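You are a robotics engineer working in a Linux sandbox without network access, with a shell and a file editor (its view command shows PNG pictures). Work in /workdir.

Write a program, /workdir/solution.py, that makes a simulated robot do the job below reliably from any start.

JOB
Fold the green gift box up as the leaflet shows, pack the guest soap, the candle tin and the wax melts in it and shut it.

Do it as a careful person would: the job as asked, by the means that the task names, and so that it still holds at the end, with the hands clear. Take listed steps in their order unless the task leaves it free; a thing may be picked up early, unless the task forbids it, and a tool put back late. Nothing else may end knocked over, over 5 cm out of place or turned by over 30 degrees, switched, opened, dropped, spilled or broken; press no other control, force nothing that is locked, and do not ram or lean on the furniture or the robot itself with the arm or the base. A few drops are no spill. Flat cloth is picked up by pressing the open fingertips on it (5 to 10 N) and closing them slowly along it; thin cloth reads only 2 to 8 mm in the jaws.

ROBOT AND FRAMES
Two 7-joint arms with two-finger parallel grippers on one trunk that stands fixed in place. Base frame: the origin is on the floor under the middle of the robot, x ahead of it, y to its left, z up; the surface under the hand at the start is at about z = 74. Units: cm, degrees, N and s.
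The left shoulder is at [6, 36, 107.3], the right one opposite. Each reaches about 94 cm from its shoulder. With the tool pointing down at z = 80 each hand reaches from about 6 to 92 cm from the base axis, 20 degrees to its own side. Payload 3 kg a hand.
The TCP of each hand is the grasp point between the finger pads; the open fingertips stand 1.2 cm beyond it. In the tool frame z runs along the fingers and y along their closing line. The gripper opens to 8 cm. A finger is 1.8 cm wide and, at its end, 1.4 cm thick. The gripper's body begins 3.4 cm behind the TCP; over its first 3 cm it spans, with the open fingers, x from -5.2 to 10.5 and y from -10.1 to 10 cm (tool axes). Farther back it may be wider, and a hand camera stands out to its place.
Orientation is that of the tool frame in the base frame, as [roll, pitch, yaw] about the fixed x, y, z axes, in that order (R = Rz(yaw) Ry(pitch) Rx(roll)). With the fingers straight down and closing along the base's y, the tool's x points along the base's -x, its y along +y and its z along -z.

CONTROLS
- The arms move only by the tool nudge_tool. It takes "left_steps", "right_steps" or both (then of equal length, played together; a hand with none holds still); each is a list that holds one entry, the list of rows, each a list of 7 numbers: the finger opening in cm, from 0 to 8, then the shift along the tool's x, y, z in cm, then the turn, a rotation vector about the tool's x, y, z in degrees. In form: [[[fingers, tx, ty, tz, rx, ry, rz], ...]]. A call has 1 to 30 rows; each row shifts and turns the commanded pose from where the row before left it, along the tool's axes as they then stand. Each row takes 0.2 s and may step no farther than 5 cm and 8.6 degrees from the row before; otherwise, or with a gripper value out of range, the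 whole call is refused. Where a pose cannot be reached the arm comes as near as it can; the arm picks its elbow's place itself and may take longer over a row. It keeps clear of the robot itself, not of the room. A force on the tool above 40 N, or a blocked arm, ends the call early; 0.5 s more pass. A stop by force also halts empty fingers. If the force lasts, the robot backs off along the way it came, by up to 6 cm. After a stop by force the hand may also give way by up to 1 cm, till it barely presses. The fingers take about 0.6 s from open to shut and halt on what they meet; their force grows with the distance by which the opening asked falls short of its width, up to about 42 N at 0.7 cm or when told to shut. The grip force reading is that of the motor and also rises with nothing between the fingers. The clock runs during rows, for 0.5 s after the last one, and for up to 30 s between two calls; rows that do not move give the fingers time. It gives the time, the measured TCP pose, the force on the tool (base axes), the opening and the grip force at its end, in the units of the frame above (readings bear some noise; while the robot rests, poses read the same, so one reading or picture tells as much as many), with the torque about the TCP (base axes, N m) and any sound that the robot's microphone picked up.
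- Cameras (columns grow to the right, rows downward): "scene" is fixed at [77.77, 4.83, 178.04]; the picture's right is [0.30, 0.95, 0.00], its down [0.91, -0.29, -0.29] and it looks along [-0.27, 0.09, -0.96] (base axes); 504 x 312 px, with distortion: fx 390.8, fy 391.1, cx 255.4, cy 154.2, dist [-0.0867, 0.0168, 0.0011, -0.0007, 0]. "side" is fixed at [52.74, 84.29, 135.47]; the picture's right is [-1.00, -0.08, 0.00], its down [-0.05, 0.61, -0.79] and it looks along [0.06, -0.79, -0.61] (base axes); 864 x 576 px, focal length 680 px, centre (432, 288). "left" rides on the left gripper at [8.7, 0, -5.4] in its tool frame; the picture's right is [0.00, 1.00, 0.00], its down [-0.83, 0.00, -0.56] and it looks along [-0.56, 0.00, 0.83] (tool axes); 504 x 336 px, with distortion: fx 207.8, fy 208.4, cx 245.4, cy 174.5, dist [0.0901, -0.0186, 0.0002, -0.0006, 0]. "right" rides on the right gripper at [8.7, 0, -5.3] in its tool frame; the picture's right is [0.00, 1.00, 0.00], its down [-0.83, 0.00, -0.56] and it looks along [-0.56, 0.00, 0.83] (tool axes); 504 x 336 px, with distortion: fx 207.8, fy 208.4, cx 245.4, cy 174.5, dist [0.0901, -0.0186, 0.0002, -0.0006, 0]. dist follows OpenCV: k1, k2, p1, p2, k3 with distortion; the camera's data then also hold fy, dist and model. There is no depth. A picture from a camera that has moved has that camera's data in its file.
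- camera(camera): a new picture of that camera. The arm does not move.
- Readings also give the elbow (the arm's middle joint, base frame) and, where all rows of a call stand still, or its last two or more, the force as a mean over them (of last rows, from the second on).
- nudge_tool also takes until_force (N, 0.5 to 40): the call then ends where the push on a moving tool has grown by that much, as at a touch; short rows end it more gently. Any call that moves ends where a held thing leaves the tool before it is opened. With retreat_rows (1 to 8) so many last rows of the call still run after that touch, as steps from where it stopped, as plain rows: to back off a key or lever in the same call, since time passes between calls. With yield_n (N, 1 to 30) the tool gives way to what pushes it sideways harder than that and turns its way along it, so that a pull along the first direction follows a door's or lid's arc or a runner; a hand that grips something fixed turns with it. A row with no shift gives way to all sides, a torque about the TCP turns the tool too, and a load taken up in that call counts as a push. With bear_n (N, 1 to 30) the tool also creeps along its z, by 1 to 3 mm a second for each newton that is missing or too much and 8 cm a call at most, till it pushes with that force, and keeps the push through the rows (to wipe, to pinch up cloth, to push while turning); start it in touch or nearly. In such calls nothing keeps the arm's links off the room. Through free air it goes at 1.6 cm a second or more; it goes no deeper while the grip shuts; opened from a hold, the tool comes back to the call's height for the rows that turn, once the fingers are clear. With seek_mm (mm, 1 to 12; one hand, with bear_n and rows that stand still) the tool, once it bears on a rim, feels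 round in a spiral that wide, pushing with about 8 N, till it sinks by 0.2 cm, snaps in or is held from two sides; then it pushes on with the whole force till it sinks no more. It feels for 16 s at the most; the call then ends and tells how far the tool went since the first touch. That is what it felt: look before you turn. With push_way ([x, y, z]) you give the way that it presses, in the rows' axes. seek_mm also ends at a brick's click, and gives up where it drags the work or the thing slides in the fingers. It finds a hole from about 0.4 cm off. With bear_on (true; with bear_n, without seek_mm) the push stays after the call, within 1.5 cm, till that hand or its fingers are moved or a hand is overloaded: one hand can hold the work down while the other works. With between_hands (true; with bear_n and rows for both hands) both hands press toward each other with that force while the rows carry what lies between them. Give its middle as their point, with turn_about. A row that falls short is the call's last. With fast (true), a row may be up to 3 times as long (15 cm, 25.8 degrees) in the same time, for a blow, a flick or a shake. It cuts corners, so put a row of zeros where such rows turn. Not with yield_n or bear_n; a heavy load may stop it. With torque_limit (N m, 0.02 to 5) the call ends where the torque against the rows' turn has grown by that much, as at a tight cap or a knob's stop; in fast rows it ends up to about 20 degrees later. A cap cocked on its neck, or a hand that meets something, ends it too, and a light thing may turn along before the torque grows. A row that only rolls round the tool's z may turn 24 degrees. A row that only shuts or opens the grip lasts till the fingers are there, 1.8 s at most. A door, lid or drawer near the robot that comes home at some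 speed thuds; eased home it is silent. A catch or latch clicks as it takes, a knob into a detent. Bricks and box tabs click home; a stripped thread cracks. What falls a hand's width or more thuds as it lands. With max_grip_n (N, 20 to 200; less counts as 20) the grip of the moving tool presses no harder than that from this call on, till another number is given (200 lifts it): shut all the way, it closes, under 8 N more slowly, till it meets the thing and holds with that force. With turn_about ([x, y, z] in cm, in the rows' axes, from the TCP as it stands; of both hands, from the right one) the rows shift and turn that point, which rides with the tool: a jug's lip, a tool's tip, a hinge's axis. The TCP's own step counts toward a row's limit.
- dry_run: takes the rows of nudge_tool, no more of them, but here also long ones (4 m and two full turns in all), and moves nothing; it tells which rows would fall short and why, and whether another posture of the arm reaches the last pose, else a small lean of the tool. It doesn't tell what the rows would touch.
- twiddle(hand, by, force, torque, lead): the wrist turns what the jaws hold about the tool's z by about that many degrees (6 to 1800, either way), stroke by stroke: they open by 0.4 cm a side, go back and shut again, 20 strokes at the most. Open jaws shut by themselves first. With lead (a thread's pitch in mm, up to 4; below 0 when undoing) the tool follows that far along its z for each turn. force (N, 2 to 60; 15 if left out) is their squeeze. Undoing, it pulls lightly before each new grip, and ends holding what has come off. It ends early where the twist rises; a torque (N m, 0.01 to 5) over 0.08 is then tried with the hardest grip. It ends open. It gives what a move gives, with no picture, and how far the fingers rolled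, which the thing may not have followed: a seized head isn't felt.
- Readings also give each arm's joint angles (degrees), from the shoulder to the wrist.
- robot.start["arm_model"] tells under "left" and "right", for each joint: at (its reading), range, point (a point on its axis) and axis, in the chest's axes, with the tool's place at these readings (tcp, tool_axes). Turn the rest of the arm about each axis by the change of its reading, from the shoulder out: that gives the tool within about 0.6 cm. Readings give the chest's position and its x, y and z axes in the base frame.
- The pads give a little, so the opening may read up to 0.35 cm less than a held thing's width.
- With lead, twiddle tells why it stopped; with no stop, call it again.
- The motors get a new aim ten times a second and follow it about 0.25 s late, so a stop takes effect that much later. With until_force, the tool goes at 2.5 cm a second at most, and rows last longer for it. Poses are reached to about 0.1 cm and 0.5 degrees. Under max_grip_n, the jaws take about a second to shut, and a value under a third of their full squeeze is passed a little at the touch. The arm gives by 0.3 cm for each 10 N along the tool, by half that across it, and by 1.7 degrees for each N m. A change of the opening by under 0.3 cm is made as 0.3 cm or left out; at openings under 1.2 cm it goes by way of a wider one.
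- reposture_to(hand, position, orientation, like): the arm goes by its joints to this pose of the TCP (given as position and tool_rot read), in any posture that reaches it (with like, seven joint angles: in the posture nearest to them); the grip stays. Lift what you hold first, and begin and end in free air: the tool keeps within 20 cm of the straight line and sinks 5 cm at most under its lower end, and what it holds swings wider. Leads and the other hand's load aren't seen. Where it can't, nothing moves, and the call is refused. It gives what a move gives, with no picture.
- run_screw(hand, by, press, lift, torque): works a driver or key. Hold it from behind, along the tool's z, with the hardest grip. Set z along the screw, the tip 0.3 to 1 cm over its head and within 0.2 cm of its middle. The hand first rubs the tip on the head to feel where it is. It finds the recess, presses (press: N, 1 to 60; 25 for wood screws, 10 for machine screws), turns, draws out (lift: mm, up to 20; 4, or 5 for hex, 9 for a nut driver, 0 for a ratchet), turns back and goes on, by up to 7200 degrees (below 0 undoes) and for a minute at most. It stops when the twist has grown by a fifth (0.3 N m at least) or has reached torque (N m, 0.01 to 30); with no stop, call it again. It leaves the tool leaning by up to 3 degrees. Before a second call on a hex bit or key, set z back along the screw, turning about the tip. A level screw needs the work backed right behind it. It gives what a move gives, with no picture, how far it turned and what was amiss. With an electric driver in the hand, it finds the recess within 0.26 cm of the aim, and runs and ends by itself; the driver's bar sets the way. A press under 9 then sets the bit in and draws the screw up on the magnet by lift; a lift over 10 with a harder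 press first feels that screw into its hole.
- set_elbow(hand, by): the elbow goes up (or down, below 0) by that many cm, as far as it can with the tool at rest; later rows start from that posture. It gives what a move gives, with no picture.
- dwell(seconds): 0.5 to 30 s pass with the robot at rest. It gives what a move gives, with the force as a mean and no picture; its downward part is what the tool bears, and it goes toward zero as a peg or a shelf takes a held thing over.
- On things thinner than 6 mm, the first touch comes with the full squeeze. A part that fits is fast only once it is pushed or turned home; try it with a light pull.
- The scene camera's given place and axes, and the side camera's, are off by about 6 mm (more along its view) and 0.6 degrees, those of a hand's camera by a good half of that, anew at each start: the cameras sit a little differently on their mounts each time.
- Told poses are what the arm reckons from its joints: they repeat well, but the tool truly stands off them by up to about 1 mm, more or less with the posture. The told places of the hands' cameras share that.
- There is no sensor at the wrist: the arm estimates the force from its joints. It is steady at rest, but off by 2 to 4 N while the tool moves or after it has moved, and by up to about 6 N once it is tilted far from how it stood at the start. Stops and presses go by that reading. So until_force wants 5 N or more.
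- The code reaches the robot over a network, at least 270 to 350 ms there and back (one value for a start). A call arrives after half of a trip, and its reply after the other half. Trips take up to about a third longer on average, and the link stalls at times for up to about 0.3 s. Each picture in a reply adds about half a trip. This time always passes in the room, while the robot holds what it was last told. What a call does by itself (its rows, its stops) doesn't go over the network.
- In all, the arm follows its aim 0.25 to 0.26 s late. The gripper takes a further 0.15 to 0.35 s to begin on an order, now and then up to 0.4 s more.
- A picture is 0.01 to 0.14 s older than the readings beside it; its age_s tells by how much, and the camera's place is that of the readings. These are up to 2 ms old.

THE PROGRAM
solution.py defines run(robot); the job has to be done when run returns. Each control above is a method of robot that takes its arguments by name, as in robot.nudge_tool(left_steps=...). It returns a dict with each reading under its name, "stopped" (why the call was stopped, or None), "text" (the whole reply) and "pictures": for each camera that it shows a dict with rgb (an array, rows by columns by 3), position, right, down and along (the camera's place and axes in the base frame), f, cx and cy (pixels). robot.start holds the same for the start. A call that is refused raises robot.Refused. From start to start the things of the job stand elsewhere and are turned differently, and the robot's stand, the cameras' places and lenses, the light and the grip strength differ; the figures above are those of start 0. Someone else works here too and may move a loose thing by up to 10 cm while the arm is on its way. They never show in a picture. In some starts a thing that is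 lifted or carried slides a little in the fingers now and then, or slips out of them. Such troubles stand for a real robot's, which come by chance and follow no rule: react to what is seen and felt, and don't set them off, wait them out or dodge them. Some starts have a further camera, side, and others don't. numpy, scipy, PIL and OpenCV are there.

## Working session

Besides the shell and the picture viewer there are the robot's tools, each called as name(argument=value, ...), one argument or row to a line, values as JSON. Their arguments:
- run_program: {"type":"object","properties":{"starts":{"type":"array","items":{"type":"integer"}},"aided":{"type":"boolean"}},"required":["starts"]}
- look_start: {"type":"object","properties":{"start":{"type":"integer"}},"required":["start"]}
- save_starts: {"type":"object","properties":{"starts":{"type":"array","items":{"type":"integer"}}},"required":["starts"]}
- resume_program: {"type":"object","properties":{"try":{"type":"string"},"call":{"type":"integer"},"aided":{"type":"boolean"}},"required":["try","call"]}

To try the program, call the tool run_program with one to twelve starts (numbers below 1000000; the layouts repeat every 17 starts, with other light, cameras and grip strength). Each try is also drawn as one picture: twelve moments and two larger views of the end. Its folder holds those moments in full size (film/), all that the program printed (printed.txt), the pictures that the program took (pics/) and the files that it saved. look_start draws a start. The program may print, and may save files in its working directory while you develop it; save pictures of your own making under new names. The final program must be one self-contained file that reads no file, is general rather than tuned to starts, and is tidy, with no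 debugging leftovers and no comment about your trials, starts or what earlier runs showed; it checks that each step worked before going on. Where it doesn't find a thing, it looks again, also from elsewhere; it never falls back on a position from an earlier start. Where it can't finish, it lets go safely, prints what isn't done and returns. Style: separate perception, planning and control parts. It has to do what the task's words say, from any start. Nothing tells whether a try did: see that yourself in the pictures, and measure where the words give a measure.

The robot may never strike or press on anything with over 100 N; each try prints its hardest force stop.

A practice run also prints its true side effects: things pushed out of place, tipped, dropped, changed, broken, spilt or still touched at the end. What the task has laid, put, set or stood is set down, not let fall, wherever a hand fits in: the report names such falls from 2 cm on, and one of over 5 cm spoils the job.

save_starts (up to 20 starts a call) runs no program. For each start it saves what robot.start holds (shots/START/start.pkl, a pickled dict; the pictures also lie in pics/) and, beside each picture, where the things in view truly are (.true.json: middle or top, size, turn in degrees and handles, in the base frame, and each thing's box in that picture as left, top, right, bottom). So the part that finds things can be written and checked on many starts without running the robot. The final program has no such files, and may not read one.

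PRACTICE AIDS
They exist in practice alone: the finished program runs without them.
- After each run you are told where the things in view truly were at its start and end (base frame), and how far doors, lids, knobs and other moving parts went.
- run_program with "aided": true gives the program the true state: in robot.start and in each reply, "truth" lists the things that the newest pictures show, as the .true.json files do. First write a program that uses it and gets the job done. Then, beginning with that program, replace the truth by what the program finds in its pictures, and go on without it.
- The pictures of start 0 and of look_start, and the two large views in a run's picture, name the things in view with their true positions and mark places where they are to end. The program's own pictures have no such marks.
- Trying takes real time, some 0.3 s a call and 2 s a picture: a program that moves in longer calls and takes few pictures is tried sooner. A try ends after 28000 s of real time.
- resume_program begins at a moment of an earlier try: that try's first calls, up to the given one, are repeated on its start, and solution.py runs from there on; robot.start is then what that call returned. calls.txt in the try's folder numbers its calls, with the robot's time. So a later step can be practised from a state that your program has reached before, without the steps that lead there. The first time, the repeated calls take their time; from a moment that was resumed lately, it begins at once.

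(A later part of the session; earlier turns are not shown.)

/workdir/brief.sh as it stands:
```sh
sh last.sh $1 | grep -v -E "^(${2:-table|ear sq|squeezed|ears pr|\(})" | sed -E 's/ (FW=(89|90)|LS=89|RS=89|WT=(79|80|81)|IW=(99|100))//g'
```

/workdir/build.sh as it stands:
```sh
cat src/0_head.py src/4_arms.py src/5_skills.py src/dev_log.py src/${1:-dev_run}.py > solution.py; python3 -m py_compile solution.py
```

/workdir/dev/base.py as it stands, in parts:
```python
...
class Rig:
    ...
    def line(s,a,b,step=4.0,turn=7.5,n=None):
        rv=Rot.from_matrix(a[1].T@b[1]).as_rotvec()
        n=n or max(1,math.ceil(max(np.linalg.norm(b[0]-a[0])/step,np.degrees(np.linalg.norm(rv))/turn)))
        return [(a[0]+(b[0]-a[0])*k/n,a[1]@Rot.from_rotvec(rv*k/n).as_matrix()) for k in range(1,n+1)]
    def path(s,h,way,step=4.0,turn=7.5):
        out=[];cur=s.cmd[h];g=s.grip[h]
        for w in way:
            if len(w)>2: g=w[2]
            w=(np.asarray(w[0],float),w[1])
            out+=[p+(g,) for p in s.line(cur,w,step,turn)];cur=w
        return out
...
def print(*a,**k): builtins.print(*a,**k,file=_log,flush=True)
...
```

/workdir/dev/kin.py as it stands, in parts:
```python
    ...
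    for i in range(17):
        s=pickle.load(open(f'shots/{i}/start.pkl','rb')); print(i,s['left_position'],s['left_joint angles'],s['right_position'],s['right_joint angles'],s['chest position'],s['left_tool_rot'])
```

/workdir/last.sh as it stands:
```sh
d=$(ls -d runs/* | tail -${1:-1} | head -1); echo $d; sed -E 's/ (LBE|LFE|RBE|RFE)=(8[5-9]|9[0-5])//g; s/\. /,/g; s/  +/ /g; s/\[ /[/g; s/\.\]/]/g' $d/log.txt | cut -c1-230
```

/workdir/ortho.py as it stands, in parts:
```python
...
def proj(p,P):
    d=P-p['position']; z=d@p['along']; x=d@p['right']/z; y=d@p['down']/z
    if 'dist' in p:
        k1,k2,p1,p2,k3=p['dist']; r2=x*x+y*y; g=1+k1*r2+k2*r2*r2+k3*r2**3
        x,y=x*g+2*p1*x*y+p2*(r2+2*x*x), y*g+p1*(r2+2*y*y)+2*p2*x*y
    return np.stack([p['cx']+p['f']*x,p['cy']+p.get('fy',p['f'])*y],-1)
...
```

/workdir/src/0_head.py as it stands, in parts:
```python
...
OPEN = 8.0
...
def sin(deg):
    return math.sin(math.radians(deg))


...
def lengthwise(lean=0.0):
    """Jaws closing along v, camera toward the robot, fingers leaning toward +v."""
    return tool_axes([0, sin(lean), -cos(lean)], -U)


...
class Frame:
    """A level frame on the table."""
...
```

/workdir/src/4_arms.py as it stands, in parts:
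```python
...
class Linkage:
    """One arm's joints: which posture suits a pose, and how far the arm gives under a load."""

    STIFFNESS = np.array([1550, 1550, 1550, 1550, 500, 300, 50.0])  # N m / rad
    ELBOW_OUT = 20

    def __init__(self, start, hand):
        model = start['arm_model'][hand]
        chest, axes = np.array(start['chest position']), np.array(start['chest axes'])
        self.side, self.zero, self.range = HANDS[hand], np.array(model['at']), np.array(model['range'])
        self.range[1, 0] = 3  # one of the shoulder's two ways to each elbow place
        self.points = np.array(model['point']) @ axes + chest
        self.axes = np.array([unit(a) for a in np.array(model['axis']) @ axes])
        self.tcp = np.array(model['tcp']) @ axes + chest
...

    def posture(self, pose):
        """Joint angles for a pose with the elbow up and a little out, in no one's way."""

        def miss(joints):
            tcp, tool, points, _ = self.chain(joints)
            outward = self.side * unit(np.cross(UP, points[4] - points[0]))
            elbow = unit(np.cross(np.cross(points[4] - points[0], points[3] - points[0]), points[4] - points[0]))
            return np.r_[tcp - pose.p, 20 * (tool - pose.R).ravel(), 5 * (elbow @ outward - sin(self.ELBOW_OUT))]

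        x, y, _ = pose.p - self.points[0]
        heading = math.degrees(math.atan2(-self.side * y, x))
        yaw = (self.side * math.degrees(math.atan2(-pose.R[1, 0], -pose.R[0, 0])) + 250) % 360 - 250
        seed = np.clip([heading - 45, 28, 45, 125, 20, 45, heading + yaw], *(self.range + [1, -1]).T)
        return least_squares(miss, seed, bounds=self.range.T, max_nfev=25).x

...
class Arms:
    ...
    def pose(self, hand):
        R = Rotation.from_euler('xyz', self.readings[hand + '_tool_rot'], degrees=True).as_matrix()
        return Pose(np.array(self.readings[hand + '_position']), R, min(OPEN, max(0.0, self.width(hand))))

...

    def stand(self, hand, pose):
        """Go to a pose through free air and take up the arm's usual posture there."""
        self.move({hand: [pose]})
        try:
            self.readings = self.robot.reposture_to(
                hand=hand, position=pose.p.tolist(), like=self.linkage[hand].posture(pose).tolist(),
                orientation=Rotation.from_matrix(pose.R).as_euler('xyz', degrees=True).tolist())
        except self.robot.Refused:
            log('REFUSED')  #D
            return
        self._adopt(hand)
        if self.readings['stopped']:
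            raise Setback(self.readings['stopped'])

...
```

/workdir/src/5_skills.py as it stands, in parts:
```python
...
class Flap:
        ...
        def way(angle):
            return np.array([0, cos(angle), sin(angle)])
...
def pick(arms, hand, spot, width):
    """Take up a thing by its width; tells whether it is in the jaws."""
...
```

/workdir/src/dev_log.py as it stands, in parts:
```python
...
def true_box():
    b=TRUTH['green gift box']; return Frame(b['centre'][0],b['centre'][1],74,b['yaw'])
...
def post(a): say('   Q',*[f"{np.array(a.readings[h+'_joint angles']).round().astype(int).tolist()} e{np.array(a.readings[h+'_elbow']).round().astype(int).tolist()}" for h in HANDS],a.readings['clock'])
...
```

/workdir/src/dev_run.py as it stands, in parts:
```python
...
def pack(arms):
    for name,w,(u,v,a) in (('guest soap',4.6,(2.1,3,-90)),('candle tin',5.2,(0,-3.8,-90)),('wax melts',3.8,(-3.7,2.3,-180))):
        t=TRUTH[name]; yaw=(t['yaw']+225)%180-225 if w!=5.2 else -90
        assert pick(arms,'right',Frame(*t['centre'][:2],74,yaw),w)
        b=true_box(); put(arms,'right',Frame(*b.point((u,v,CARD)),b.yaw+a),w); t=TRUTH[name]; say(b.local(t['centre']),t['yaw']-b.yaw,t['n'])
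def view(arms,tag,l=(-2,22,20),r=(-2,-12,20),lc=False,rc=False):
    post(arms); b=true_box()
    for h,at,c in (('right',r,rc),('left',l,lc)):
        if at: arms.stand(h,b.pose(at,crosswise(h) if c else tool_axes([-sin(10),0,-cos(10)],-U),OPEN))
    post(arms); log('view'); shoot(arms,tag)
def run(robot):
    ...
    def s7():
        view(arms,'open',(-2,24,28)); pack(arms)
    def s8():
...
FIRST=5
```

View /workdir/runs/076_start6/film/11_526s.png

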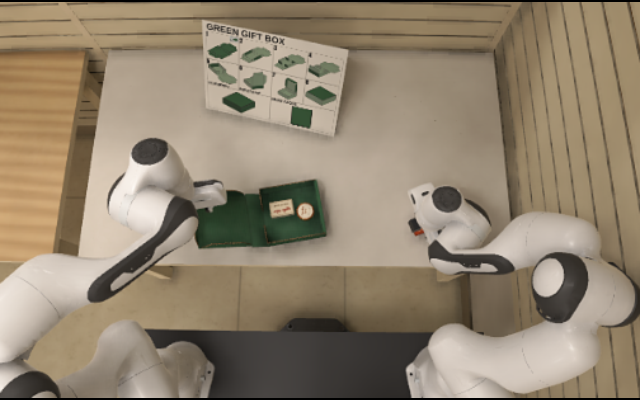

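```bash
cd /workdir; cat ortho.py | head -60; cat dev/load.py; python3 -c "
import json,glob
d=json.load(open(glob.glob('shots/6/pics/*scene.true.json')[0]))
print(json.dumps(d)[:1500])"
```

```text
import json,pickle,cv2,numpy as np
def proj(p,P):
    d=P-p['position']; z=d@p['along']; x=d@p['right']/z; y=d@p['down']/z
    if 'dist' in p:
        k1,k2,p1,p2,k3=p['dist']; r2=x*x+y*y; g=1+k1*r2+k2*r2*r2+k3*r2**3
        x,y=x*g+2*p1*x*y+p2*(r2+2*x*x), y*g+p1*(r2+2*y*y)+2*p2*x*y
    return np.stack([p['cx']+p['f']*x,p['cy']+p.get('fy',p['f'])*y],-1)
def truth(i):
  th={}
  for c in ['scene','side','left','right']:
    for t in json.load(open(f'shots/{i}/pics/000_{c}.true.json'))['things']: th[t['name']]=t
  return th
if __name__=='__main__':
  S=25
  U,V=np.meshgrid(np.arange(-16,16,1/S),np.arange(37,-22,-1/S))
  outs=[]
  for i in [0,14,16,4,8,2,3,5,6]:
    th=truth(i); s=pickle.load(open(f'shots/{i}/start.pkl','rb'))
    b=th['green gift box']; a=np.radians(b['yaw']); c=b['centre']
    P=np.stack([c[0]+U*np.cos(a)-V*np.sin(a),c[1]+U*np.sin(a)+V*np.cos(a),U*0+74.25],-1)
    p=s['pictures']['side']; m=proj(p,P).astype(np.float32)
    o=cv2.remap(p['rgb'][...,::-1].copy(),m[...,0]-.5,m[...,1]-.5,cv2.INTER_CUBIC)
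    outs.append(o)
  def g(o):
    o=o.astype(np.float32); return cv2.GaussianBlur(np.clip((o[...,1]-o[...,2])/(o[...,1]+10)*3,0,1),(0,0),3)
  ref=g(outs[0]); al=[]
  for o in outs:
    H=np.eye(3,dtype=np.float32)
    cc,H=cv2.findTransformECC(cv2.GaussianBlur(ref,(0,0),10),cv2.GaussianBlur(g(o),(0,0),10),H,cv2.MOTION_HOMOGRAPHY,(3,100,1e-6))
    cc,H=cv2.findTransformECC(ref,g(o),H,cv2.MOTION_HOMOGRAPHY,(3,100,1e-6))
    print(cc)
    al.append(cv2.warpPerspective(o,H,o.shape[1::-1],flags=cv2.INTER_CUBIC|cv2.WARP_INVERSE_MAP).astype(np.float32))
  m=np.median(al,0).astype(np.uint8)
  cv2.imwrite('v/ortho.png',m)
  for u in range(-15,16,5): cv2.line(m,(int((u+16)*S),0),(int((u+16)*S),20),(0,0,255)); cv2.putText(m,str(u),(int((u+16)*S),35),0,.5,(0,0,255))
  for v in range(-20,37,5): cv2.line(m,(0,int((37-v)*S)),(20,int((37-v)*S)),(0,0,255)); cv2.putText(m,str(v),(22,int((37-v)*S)),0,.5,(0,0,255))
  cv2.imwrite('v/a.png',m)
import sys,time
exec(open('/workdir/solution.py').read().replace("open('log.txt','w')","sys.stdout"))
{"time_s": 0.0, "things": [{"name": "green gift box", "centre": [58.0, -5.0, 74.1], "size": [16.3, 17.3, 0.3], "yaw": -2.0, "tilt": 0, "foot_top_z": [74.0, 74.3], "box": [236, 129, 283, 170]}, {"name": "guest soap", "centre": [44.0, -22.3, 75.1], "size": [7.0, 4.6, 2.2], "yaw": -26.0, "tilt": 0, "foot_top_z": [74.0, 76.2], "box": [296, 173, 314, 195]}, {"name": "green gift box inside", "top": [58.0, -4.8, 74.3], "size": [13.6, 13.6], "yaw": -2.0}, {"name": "candle tin", "centre": [64.4, -35.8, 75.1], "size": [5.2, 5.2, 2.2], "yaw": -15.0, "tilt": 0, "foot_top_z": [74.0, 76.2], "box": [331, 125, 346, 140]}, {"name": "wax melts", "centre": [46.7, -32.6, 75.0], "size": [5.6, 3.8, 2.0], "yaw": 111.0, "tilt": 0, "foot_top_z": [74.0, 76.0], "box": [324, 170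, 341, 184]}, {"name": "green gift box back wall", "centre": [58.5, 6.2, 74.1], "moves": "turns", "axis": [1.0, -0.04, 0.0], "pivot": [58.4, 3.7, 74.1], "now": -0.0, "shut_open": [90.0, 0.0], "box": [222, 149, 237, 168]}, {"name": "green gift box right back ear", "centre": [69.1, 5.7, 74.1], "handles": [[68.8, 7.8, 74.1]], "moves": "turns", "axis": [1.0, -0.04, 0.0], "pivot": [69.1, 2.9, 74.1], "now": 0.0, "shut_open": [90.0, 0.0]}, {"name": "green gift box right side", "centre": [68.7, -5.4, 74.1], "moves": "turns", "axis": [-0.04, -1.0, 0.0], "pivot": [66.2, -5.3, 74.1], "now": -0.0, "shut_open": [90.0, 0.0], "box": [255, 116, 282, 129]}, {"name": "green gift box lid", "centre": [58.9, 16.8, 74.1], "moves": "turns", "axis": [1.
```

```bash
cd /workdir; python3 -c "
from PIL import Image
import glob
W=Image.new('RGB',(504*4,312*5))
for i in range(17):
    im=Image.open(glob.glob('shots/%d/pics/*scene.png'%i)[0]); print(im.size,end=' '); W.paste(im,((i%4)*504,(i//4)*312))
W.save('v/allscene.png')"
```

```text
(504, 312) (504, 312) (504, 312) (504, 312) (504, 312) (504, 312) (504, 312) (504, 312) (504, 312) (504, 312) (504, 312) (504, 312) (504, 312) (504, 312) (504, 312) (504, 312) (504, 312) 
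```

View /workdir/v/allscene.png

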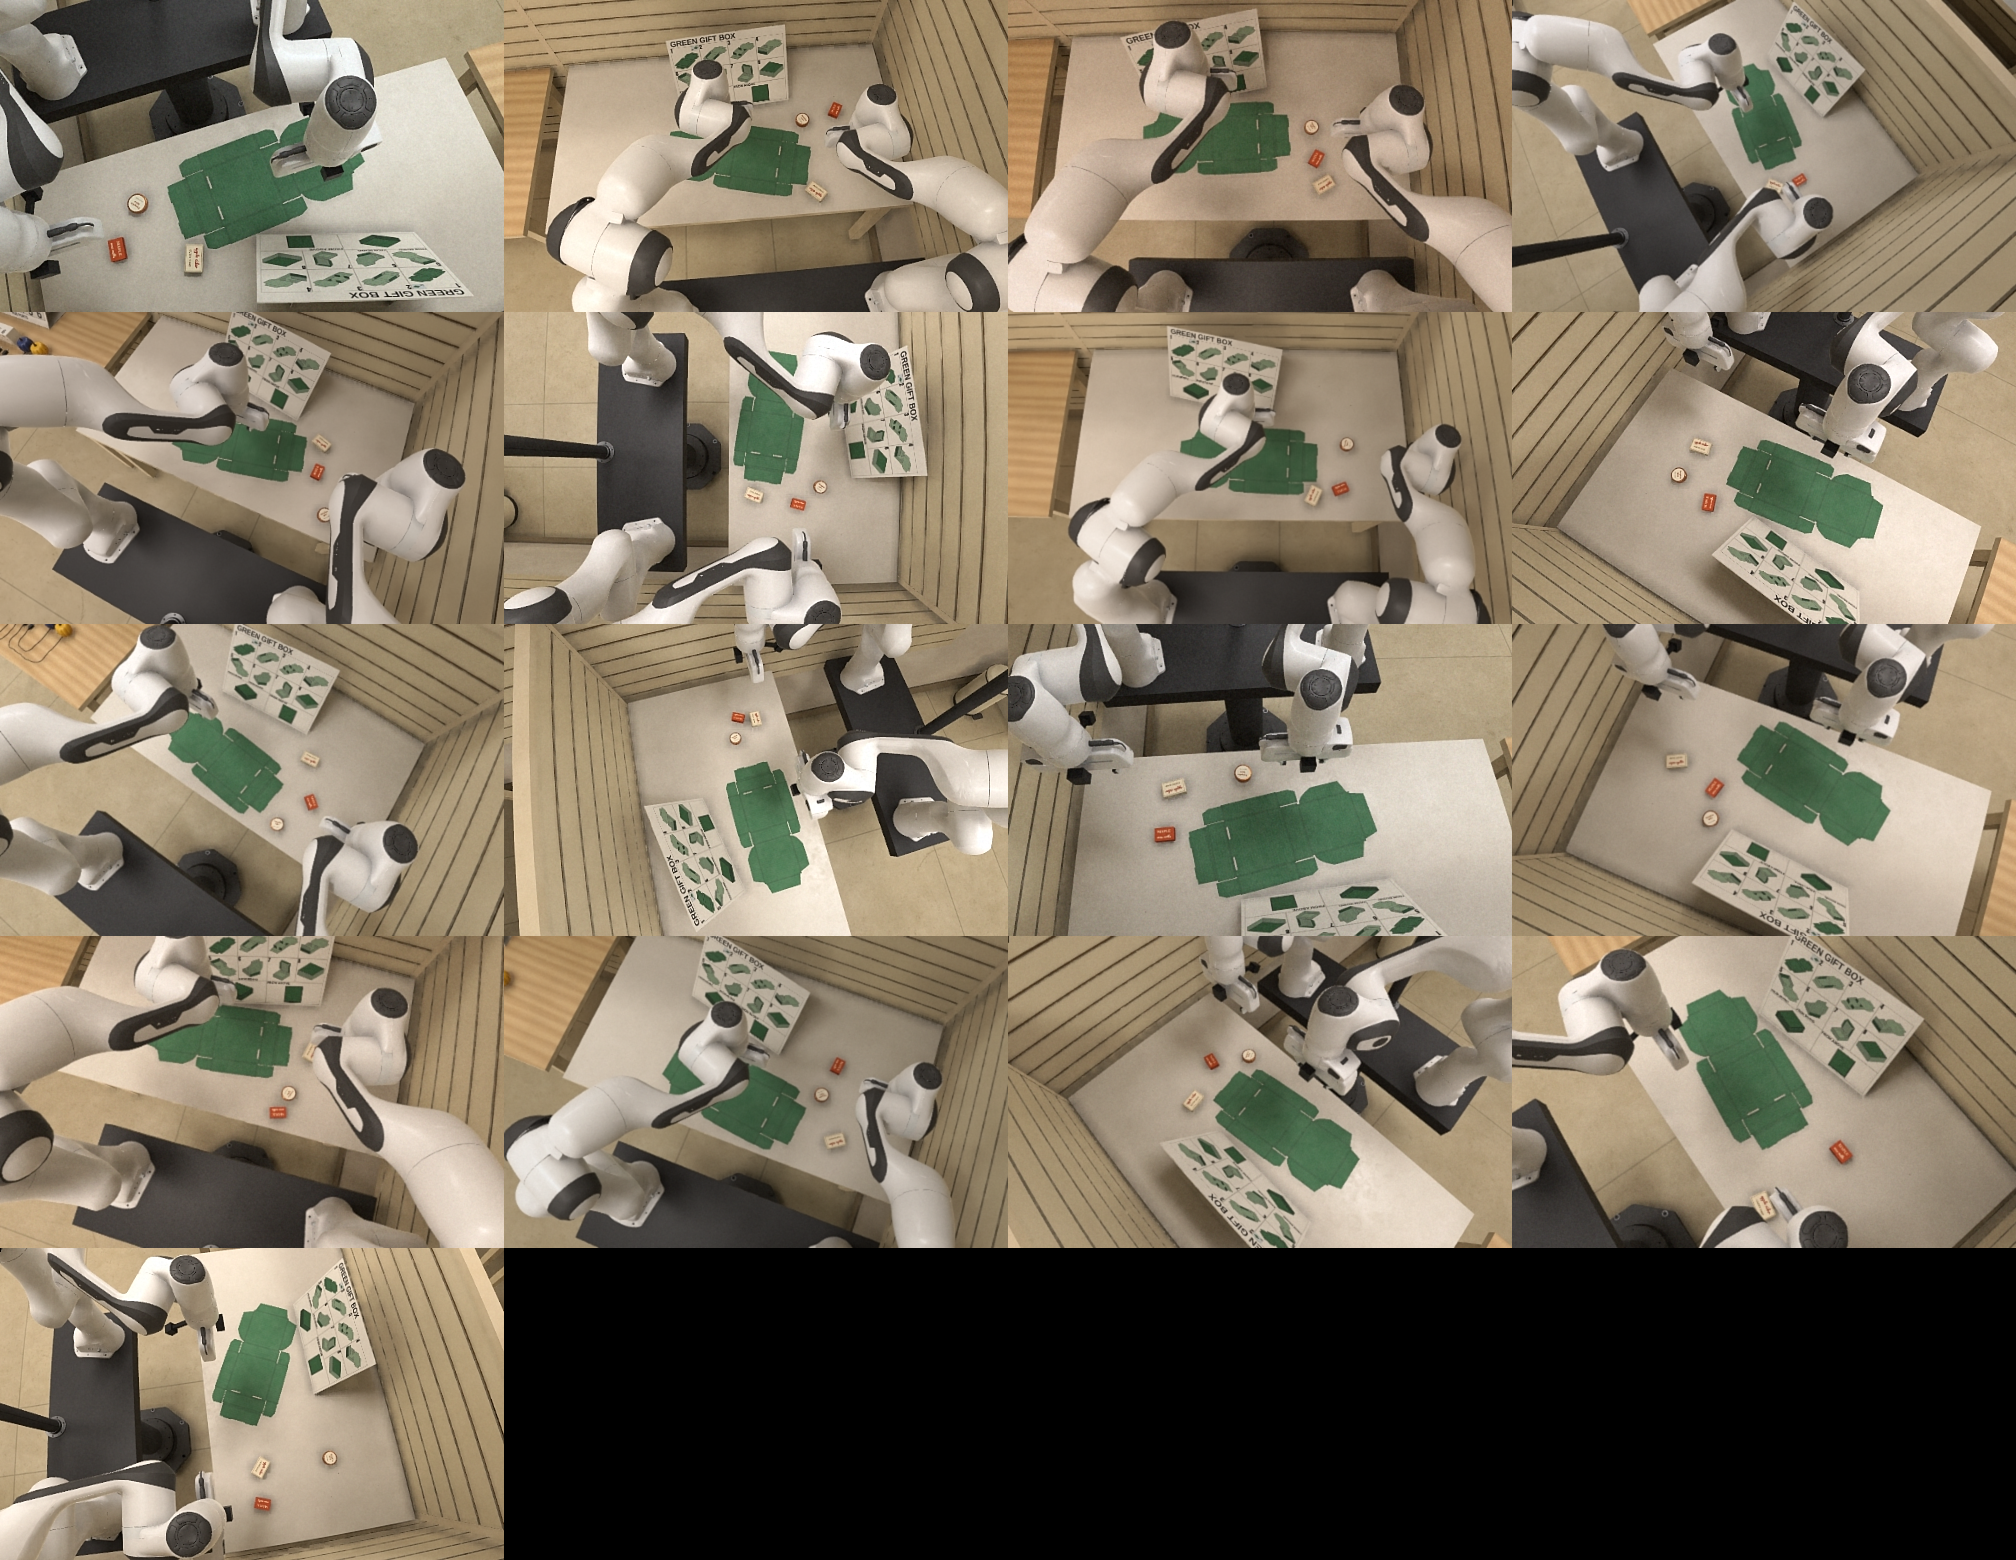

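```bash
cd /workdir; cat > dev/orth17.py <<'E'
import sys; sys.path.insert(0,'/workdir')
from ortho import *
S=2.6
Y,X=np.meshgrid(np.arange(75,-80,-1/S),np.arange(125,15,-1/S))
P=np.stack([X,Y,X*0+74],-1); outs=[]
for i in range(17):
    s=pickle.load(open(f'shots/{i}/start.pkl','rb')); p=s['pictures']['scene']; m=proj(p,P).astype(np.float32)
    o=cv2.remap(p['rgb'][...,::-1].copy(),m[...,0]-.5,m[...,1]-.5,cv2.INTER_LINEAR)
    for y in (-60,-50,-40,0,50): cv2.line(o,(int((75-y)*S),0),(int((75-y)*S),400),(255,0,0) if y else (0,0,255),1)
    for x in (30,40,50,100): cv2.line(o,(0,int((125-x)*S)),(500,int((125-x)*S)),(255,255,0),1)
    cv2.putText(o,str(i),(5,20),0,.7,(0,0,255),2); outs.append(o)
    print(i,s['left_position'],s['right_position'],s['right_elbow'],s['left_elbow'])
outs+= [outs[0]*0]*3
cv2.imwrite('v/a.png',np.vstack([np.hstack(outs[k*4:k*4+4]) for k in range(5)]))
E
python3 dev/orth17.py
```

```text
0 [60.77, 23.31, 103.4] [62.97, -27.93, 107.45] [16.7, -34.6, 138.14] [16.49, 33.8, 138.11]
1 [56.06, 15.39, 103.12] [47.08, -24.72, 101.22] [4.61, -35.09, 139.91] [14.31, 32.6, 138.71]
2 [66.66, 19.44, 101.68] [54.77, -25.43, 97.92] [13.39, -34.39, 139.1] [22.5, 32.1, 135.19]
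3 [57.84, 16.42, 100.71] [54.28, -31.22, 99.45] [11.49, -35.29, 139.5] [16.51, 32.52, 138.0]
4 [48.23, 5.25, 101.24] [37.97, -36.93, 107.22] [-9.2, -35.49, 136.2] [12.51, 31.2, 139.01]
5 [68.14, 15.3, 102.4] [57.01, -30.96, 107.26] [10.89, -35.4, 139.6] [24.2, 30.71, 133.91]
6 [61.01, 3.48, 102.79] [48.81, -49.71, 100.5] [7.51, -36.42, 139.89] [21.38, 27.61, 134.9]
7 [52.34, 18.81, 104.81] [44.95, -24.9, 100.6] [2.81, -35.5, 139.8] [9.67, 34.32, 139.7]
8 [64.31, 27.03, 107.93] [56.58, -32.42, 103.37] [11.7, -35.5, 139.41] [17.91, 34.39, 137.69]
9 [52.93, 15.37, 100.58] [59.68, -29.48, 107.91] [13.4, -35.08, 139.1] [12.81, 32.9, 139.11]
10 [54.78, 14.7, 97.82] [56.78, -31.97, 103.33] [11.99, -35.42, 139.41] [15.61, 32.01, 138.2]
11 [50.84, 20.2, 101.78] [57.35, -26.91, 103.36] [12.99, -34.7, 139.22] [9.1, 34.39, 139.81]
12 [58.82, 20.39, 100.53] [53.43, -21.51, 100.23] [11.79, -34.01, 139.38] [16.4, 33.11, 138.1]
13 [50.88, 15.75, 107.62] [55.56, -30.77, 102.0] [11.49, -35.3, 139.5] [8.4, 34.4, 139.81]
14 [48.22, 5.53, 102.33] [46.86, -27.83, 103.18] [2.8, -35.5, 139.81] [11.98, 31.6, 139.1]
15 [55.86, 24.97, 102.83] [56.52, -27.01, 99.33] [13.99, -34.6, 138.91] [12.09, 34.39, 139.3]
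16 [52.62, 11.49, 107.64] [48.42, -37.61, 106.65] [2.41, -35.89, 139.8] [11.41, 33.01, 139.4]
```

View /workdir/v/a.png

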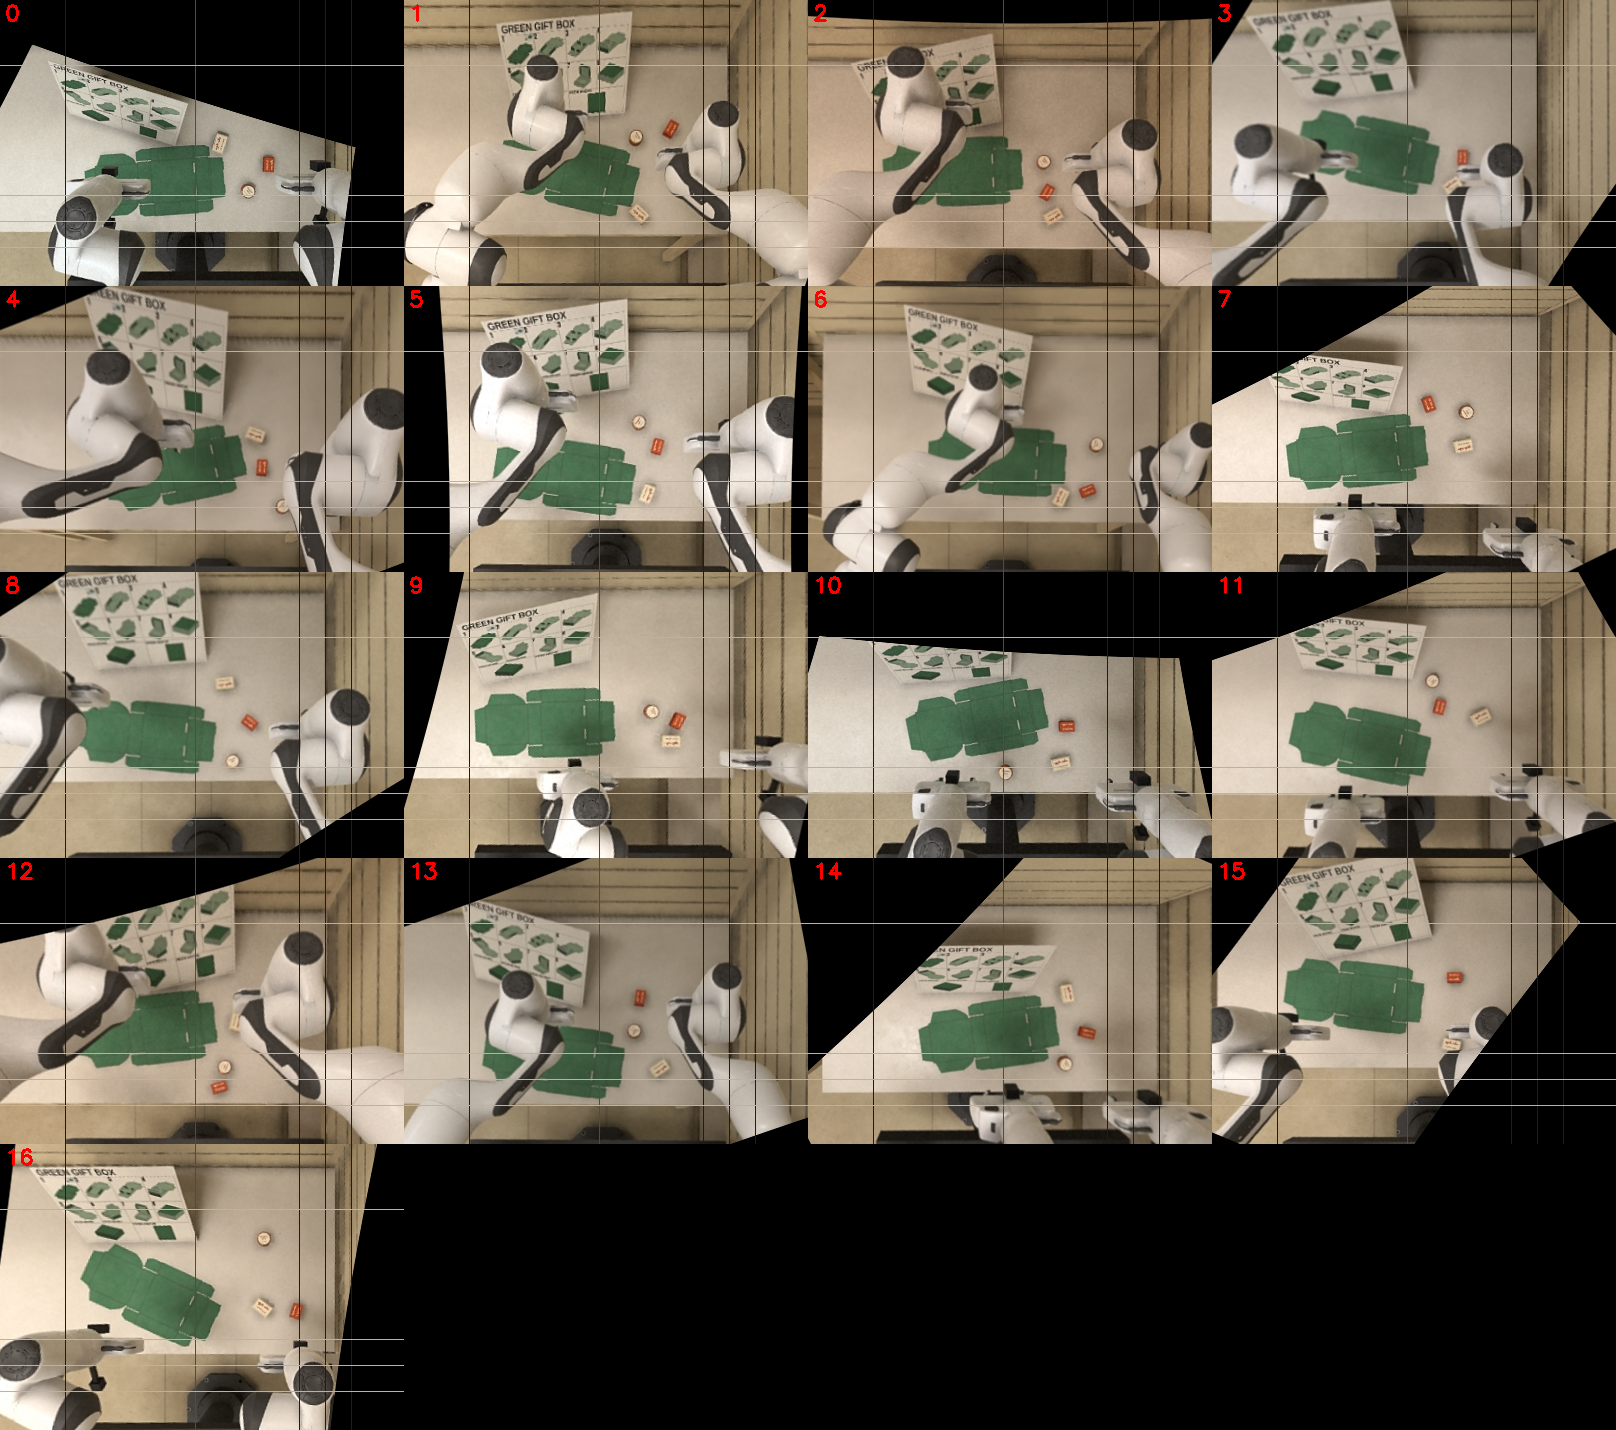

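```bash
cd /workdir; python3 - <<'E'
import re
s=open('src/4_arms.py').read()
s=s.replace("    ELBOW_OUT = 20\n","")
s=s.replace('''    def posture(self, pose):
        """Joint angles for a pose with the elbow up and a little out, in no one's way."""''','''    def posture(self, pose, elbow_out):
        """Joint angles for a pose with the elbow up and swung out by an angle."""''')
s=s.replace("sin(self.ELBOW_OUT)","sin(elbow_out)")
s=s.replace("def stand(self, hand, pose):","def stand(self, hand, pose, elbow_out=20):")
s=s.replace("self.linkage[hand].posture(pose).tolist()","self.linkage[hand].posture(pose, elbow_out).tolist()")
open('src/4_arms.py','w').write(s)
s=open('src/dev_run.py').read()
s=s.replace("        t=TRUTH[name]; yaw=","        if FIRST==7 and w!=3.8: continue\n        t=TRUTH[name]; yaw=")
s=s.replace("view(arms,'open',(-2,24,28)); pack(arms)","if FIRST!=7: view(arms,'open',(-2,24,28))\n        arms.stand('right',true_box().pose((-2,-12,20),lengthwise(),OPEN),0); post(arms); pack(arms); post(arms)")
s=s.replace("assert pick(arms,'right',Frame(*t['centre'][:2],74,yaw),w)","assert pick(arms,'right',Frame(*t['centre'][:2],74,yaw),w); post(arms)")
s=s.replace("FIRST=5","FIRST=7")
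open('src/dev_run.py','w').write(s)
E
sh build.sh; grep -n "FIRST" src/dev_run.py | cut -c1-120
```

```text
5:        if FIRST==7 and w!=3.8: continue
41:        if FIRST!=5: view(arms,'front',(0,14,18),(-2,-16,18),1,0); press_back_ears(arms,B()); roll_front(arms,B())
51:        if FIRST!=7: view(arms,'open',(-2,24,28))
57:            if i>=FIRST: say('== stage',i,'#%d'%DEV['n']); s()
59:FIRST=7
```

resume_program(
  try="076_start6",
  call=260,
  aided=true,
)

```text
start 6: the program ran to its end; ended at 637 s after 49 calls; force stops 0; side effects: gift set flap is still touched; picture: runs/077_start6/film.png
truly, at the start (base frame, cm): green gift box middle [58.0, -5.0, 74.1], turned -2.0 degrees; guest soap middle [44.0, -22.3, 75.1], turned -26.0 degrees; green gift box inside top [58.0, -4.8, 74.3], turned -2.0 degrees; candle tin middle [64.4, -35.8, 75.1], turned -15.0 degrees; wax melts middle [46.7, -32.6, 75.0], turned 111.0 degrees; green gift box back wall middle [58.5, 6.2, 74.1], turned to -0.0 degrees (shut 90.0, open 0.0); green gift box right back ear middle [69.1, 5.7, 74.1], turned to 0.0 degrees (shut 90.0, open 0.0); green gift box right side middle [68.7, -5.4, 74.1], turned to -0.0 degrees (shut 90.0, open 0.0); green gift box lid middle [58.9, 16.8, 74.1], turned to 0.0 degrees (shut 90.0, open 0.0); green gift box left back ear middle [47.8, 6.6, 74.1], turned to 0.0 degrees (shut 90.0, open 0.0); green gift box right lid wing middle [68.6, 16.7, 74.1], turned to 0.0 degrees (shut 90.0, open 0.0); green gift box left side middle [47.4, -4.5, 74.1], turned to -0.0 degrees (shut 90.0, open 0.0); green gift box left lid wing middle [49.3, 17.6, 74.1], turned to 0.0 degrees (shut 90.0, open 0.0); green gift box front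 wall middle [57.5, -16.2, 74.1], turned to -0.0 degrees (shut 90.0, open 0.0); gift box leaflet middle [89.5, 11.9, 87.3], turned -103.0 degrees; green gift box right front ear middle [68.2, -16.7, 74.1], turned to -0.0 degrees (shut 90.0, open 0.0)
truly, at the end (base frame, cm): green gift box middle [50.0, 6.4, 74.1], turned 12.0 degrees; guest soap middle [51.5, 9.6, 75.4], turned 102.0 degrees; green gift box inside top [50.0, 6.6, 74.3], turned 12.0 degrees; candle tin middle [50.7, 2.5, 75.4], turned -3.0 degrees; wax melts middle [45.9, 7.7, 75.3], turned 12.0 degrees; green gift box lid flap middle [46.2, 24.7, 93.8], turned to 40.2 degrees (shut 90.0, open 0.0); green gift box lid middle [46.8, 22.1, 84.4], turned to 33.6 degrees (shut 90.0, open 0.0); green gift box left lid wing middle [39.6, 19.0, 85.5], turned to 90.1 degrees (shut 90.0, open 0.0); green gift box right lid wing middle [54.6, 22.1, 85.5], turned to 90.5 degrees (shut 90.0, open 0.0); green gift box wall top middle [51.7, -1.8, 79.2], turned to 88.7 degrees (shut 90.0, open 0.0); green gift box front wall middle [51.8, -2.1, 76.7], turned to 89.4 degrees (shut 90.0, open 0.0); green gift box inner wall middle [51.6, -1.4, 76.7], turned to 90.5 degrees (shut 90.0, open 0.0); green gift box right front ear middle [56.8, -0.7, 76.7], turned to 89.6 degrees (shut 90.0, open 0.0); green gift box back wall middle [47.8, 17.0, 75.5], turned to 33.3 degrees (shut 90.0, open 0.0); green gift box left side middle [42.0, 4.8, 76.7], turned to 89.2 degrees (shut 90.0, open 0.0); green gift box left back ear middle [43.0, 13.6, 76.7], turned to 88.2 degrees (shut 90.0, open 0.0)
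truly, parts that move: green gift box back wall turns from 90 (shut) to 0 (open) degrees: -0 at the start, -0 to 90.5 on the way, 33.3 at the end; green gift box right back ear turns from 90 (shut) to 0 (open) degrees: 0 at the start, 0 to 97.1 on the way, 88.1 at the end; green gift box right side turns from 90 (shut) to 0 (open) degrees: -0 at the start, -0 to 91 on the way, 89.2 at the end; green gift box lid turns from 90 (shut) to 0 (open) degrees: 0 at the start, -1 to 88.4 on the way, 33.6 at the end; green gift box left back ear turns from 90 (shut) to 0 (open) degrees: 0 at the start, 0 to 96.9 on the way, 88.2 at the end; green gift box right lid wing turns from 90 (shut) to 0 (open) degrees: 0 at the start, 0 to 90.7 on the way, 90.5 at the end; green gift box left side turns from 90 (shut) to 0 (open) degrees: -0 at the start, -0 to 89.8 on the way, 89.2 at the end; green gift box left lid wing turns from 90 (shut) to 0 (open) degrees: 0 at the start, 0 to 90.2 on the way, 90.1 at the end
```

```bash
cd /workdir; sh brief.sh 1 'zzz'
```

```text
runs/077_start6
== stage 7 #0
 Q [-122, 29, 134, 144, -18, 68, 36] e[5, 48, 138] [33, 7, 1, 129, 0, 44, 23] e[16, -29, 138] 526.2
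picked l[-1.94 24, 27.99] F[-0, 1, 2] g8.0 r[-10.77 -37.1 11.04] F[-1, 0,-2] g3.7 BW=33 IW=90 LLW=90 L=1 LF=61 RLW=91 WT=89 [50.2, 5.9] 11.0 0 #7
 Q [-122, 29, 134, 144, -18, 68, 36] e[5, 48, 138] [15, 1, -10, 155, 0, 24, -106] e[15, -35, 139] 539.7
down l[-1.96 24, 28, ] F[0,1,2] g8.0 r[-3.68 2.29 1.23] F[1,1,0] g3.7 BW=33 IW=90 LLW=90 LF=61 WT=89 [50.2, 5.9] 11.0 0 #11
put l[-1.96 24, 28, ] F[0,1,1] g8.0 r[-3.77 2.32 11.33] F[1, 0,-0] g4.7 BW=33 IW=90 LLW=90 LF=61 WT=89 [50.2, 5.9] 11.0 0 #13
[-3.74 2.25 1.3 ] 0.0 13
 Q [-122, 29, 134, 144, -18, 68, 36] e[5, 48, 138] [51, 24, -4, 118, 2, 38, 35] e[19, -20, 133] 553.9
== stage 8 #13
 Q [-122, 29, 134, 144, -18, 68, 36] e[5, 48, 138] [51, 24, -4, 118, 2, 38, 35] e[19, -20, 133] 553.9
 Q [-143, 35, 136, 153, -29, 57, -64] e[-1, 49, 136] [-25, 23, 56, 126, -28, 44, -51] e[24, -37, 135] 564.6
view l[-0, 35.94 25.99] F[-2, 0, 1] g8.0 r[-0.02 -14.02 15.97] F[-1, 1,-0] g8.0 IW=90 LLW=90 L=1 LF=61 RLW=91 WT=89 [50.2, 5.9] 11.0 0 #17
lid 42 l[-0.01 2.99 12.1 ] F[-0, 1, 2] g8.0 r[0.07 -7.83 5.85] F[-2, 0,17] g8.0 BW=90 IW=90 LLW=90 L=42 LF=61 RLW=91 WT=89 [50.2, 5.9] 11.0 0 #27
hold off l[0.02 2.98 12.1 ] F[0,1,2] g8.0 r[-0.01 -15.16 7.62] F[1, 0,-2] g8.0 BW=90 IW=90 LLW=90 L=42 LF=61 RLW=91 WT=89 [50.2, 5.9] 11.0 0 #29
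lid 60 l[0.02 3.25 8.73] F[-2, 1, 2] g8.0 r[-0.01 -15.15 7.64] F[1, 0,-1] g8.0 BW=90 IW=90 LLW=90 L=59 LF=61 RLW=91 WT=89 [50.2, 5.9] 11.0 0 #30
lid 72 l[0.01 2.69 7.45] F[-1, 0, 4] g8.0 r[0.02 -15.06 7.63] F[1, 1,-1] g8.0 BW=90 IW=90 LLW=90 L=71 LF=61 RLW=91 WT=89 [50.2, 5.8] 11.0 0 #31
tuck l[-0.01 2.69 7.39] F[-1,-0, 4] g8.0 r[-0.02 -11.1 7.66] F[1,-0,-1] g8.0 BW=90 IW=90 LLW=90 L=72 LF=61 RLW=91 WT=89 [50.2, 5.8] 11.0 0 #32
tuck l[-0.01 2.7 7.41] F[-1, 0, 3] g8.0 r[0.04 -9.88 7.55] F[1,-1,-0] g8.0 BW=90 IW=90 LLW=90 L=72 LF=64 RLW=91 WT=89 [50.2, 5.8] 11.0 0 #33
tuck l[-0.03 2.71 7.43] F[-1, 1, 4] g8.0 r[-0.01 -8.78 7.19] F[1,-1,-1] g8.0 BW=90 IW=90 LLW=90 L=72 LF=84 RLW=91 WT=89 [50.2, 5.8] 11.0 0 #34
tuck l[0, 2.27 7.4 ] F[-1, 0, 3] g8.0 r[0.07 -8.39 6.86] F[1,-1,-1] g8.0 BW=86 IW=90 LLW=90 L=78 LF=84 RLW=91 WT=89 [50.1, 6.2] 11.0 0 #35
lid 77 l[0.03 2.01 7.22] F[-3, 5,13] g8.0 r[-0, -8.76 6.48] F[1,-1, 0] g8.0 BW=88 IW=90 LLW=90 L=78 LF=81 RLW=91 WT=89 [50.1, 6.3] 11.0 0 #36
off l[0.02 1.99 6.83] F[-0, 1, 3] g8.0 r[-0.06 -13.11 7.03] F[-0, 2, 0] g8.0 BW=87 IW=90 LLW=90 L=82 LF=61 RLW=91 WT=89 [50.1, 6.3] 11.0 0 #37
lid 90 l[0, 1.66 5.69] F[-4,-0,11] g8.0 r[-0.07 -13.09 7.02] F[0,2,0] g8.0 BW=89 IW=90 LLW=90 L=88 LF=25 RLW=90 WT=89 [50.1, 6.3] 11.0 0 #38
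pressed l[-0, 1.65 5.63] F[-4, 0,11] g8.0 r[-0.06 -13.09 7.02] F[0, 2,-0] g8.0 BW=89 IW=90 LLW=90 L=88 LF=19 RLW=90 WT=89 [50.1, 6.3] 11.0 0 #39
up l[-0.03 1.77 8.25] F[0,-1, 1] g8.0 r[0.02 -13.12 7.09] F[0, 2,-1] g8.0 BW=86 IW=90 LLW=90 L=75 LF=42 RLW=90 WT=89 [50.1, 6.3] 11.0 0 #40
shut l[0.06 1.63 20.26] F[-1, 1, 1] g8.0 r[0.02 -13.13 19.03] F[0,-1,-0] g8.0 IW=90 LLW=90 L=57 LF=46 RLW=90 WT=89 [50.1, 6.3] 11.0 0 #41
wait l[0.06 1.63 20.26] F[-1, 1, 1] g8.0 r[0.02 -13.13 19.03] F[0,-1,-0] g8.0 IW=90 LLW=90 L=57 LF=47 RLW=90 WT=89 [50.1, 6.3] 11.0 0 #42
 Q [-4, 6, 37, 132, -5, 44, -43] e[16, 32, 138] [-54, 45, 78, 133, -13, 30, -73] e[27, -50, 128] 612.1
 Q [-107, 24, 117, 148, -22, 54, 40] e[10, 47, 138] [-22, 21, 58, 120, -16, 59, 34] e[23, -35, 135] 634.9
view l[-1.51 21.91 19.98] F[-0, 1, 0] g8.0 r[-2.12 -12.1 20, ] F[-0, 1, 1] g8.0 BW=33 IW=90 LLW=90 L=34 LF=40 RLW=90 WT=89 [50.0, 6.4] 12.0 0 #46
```

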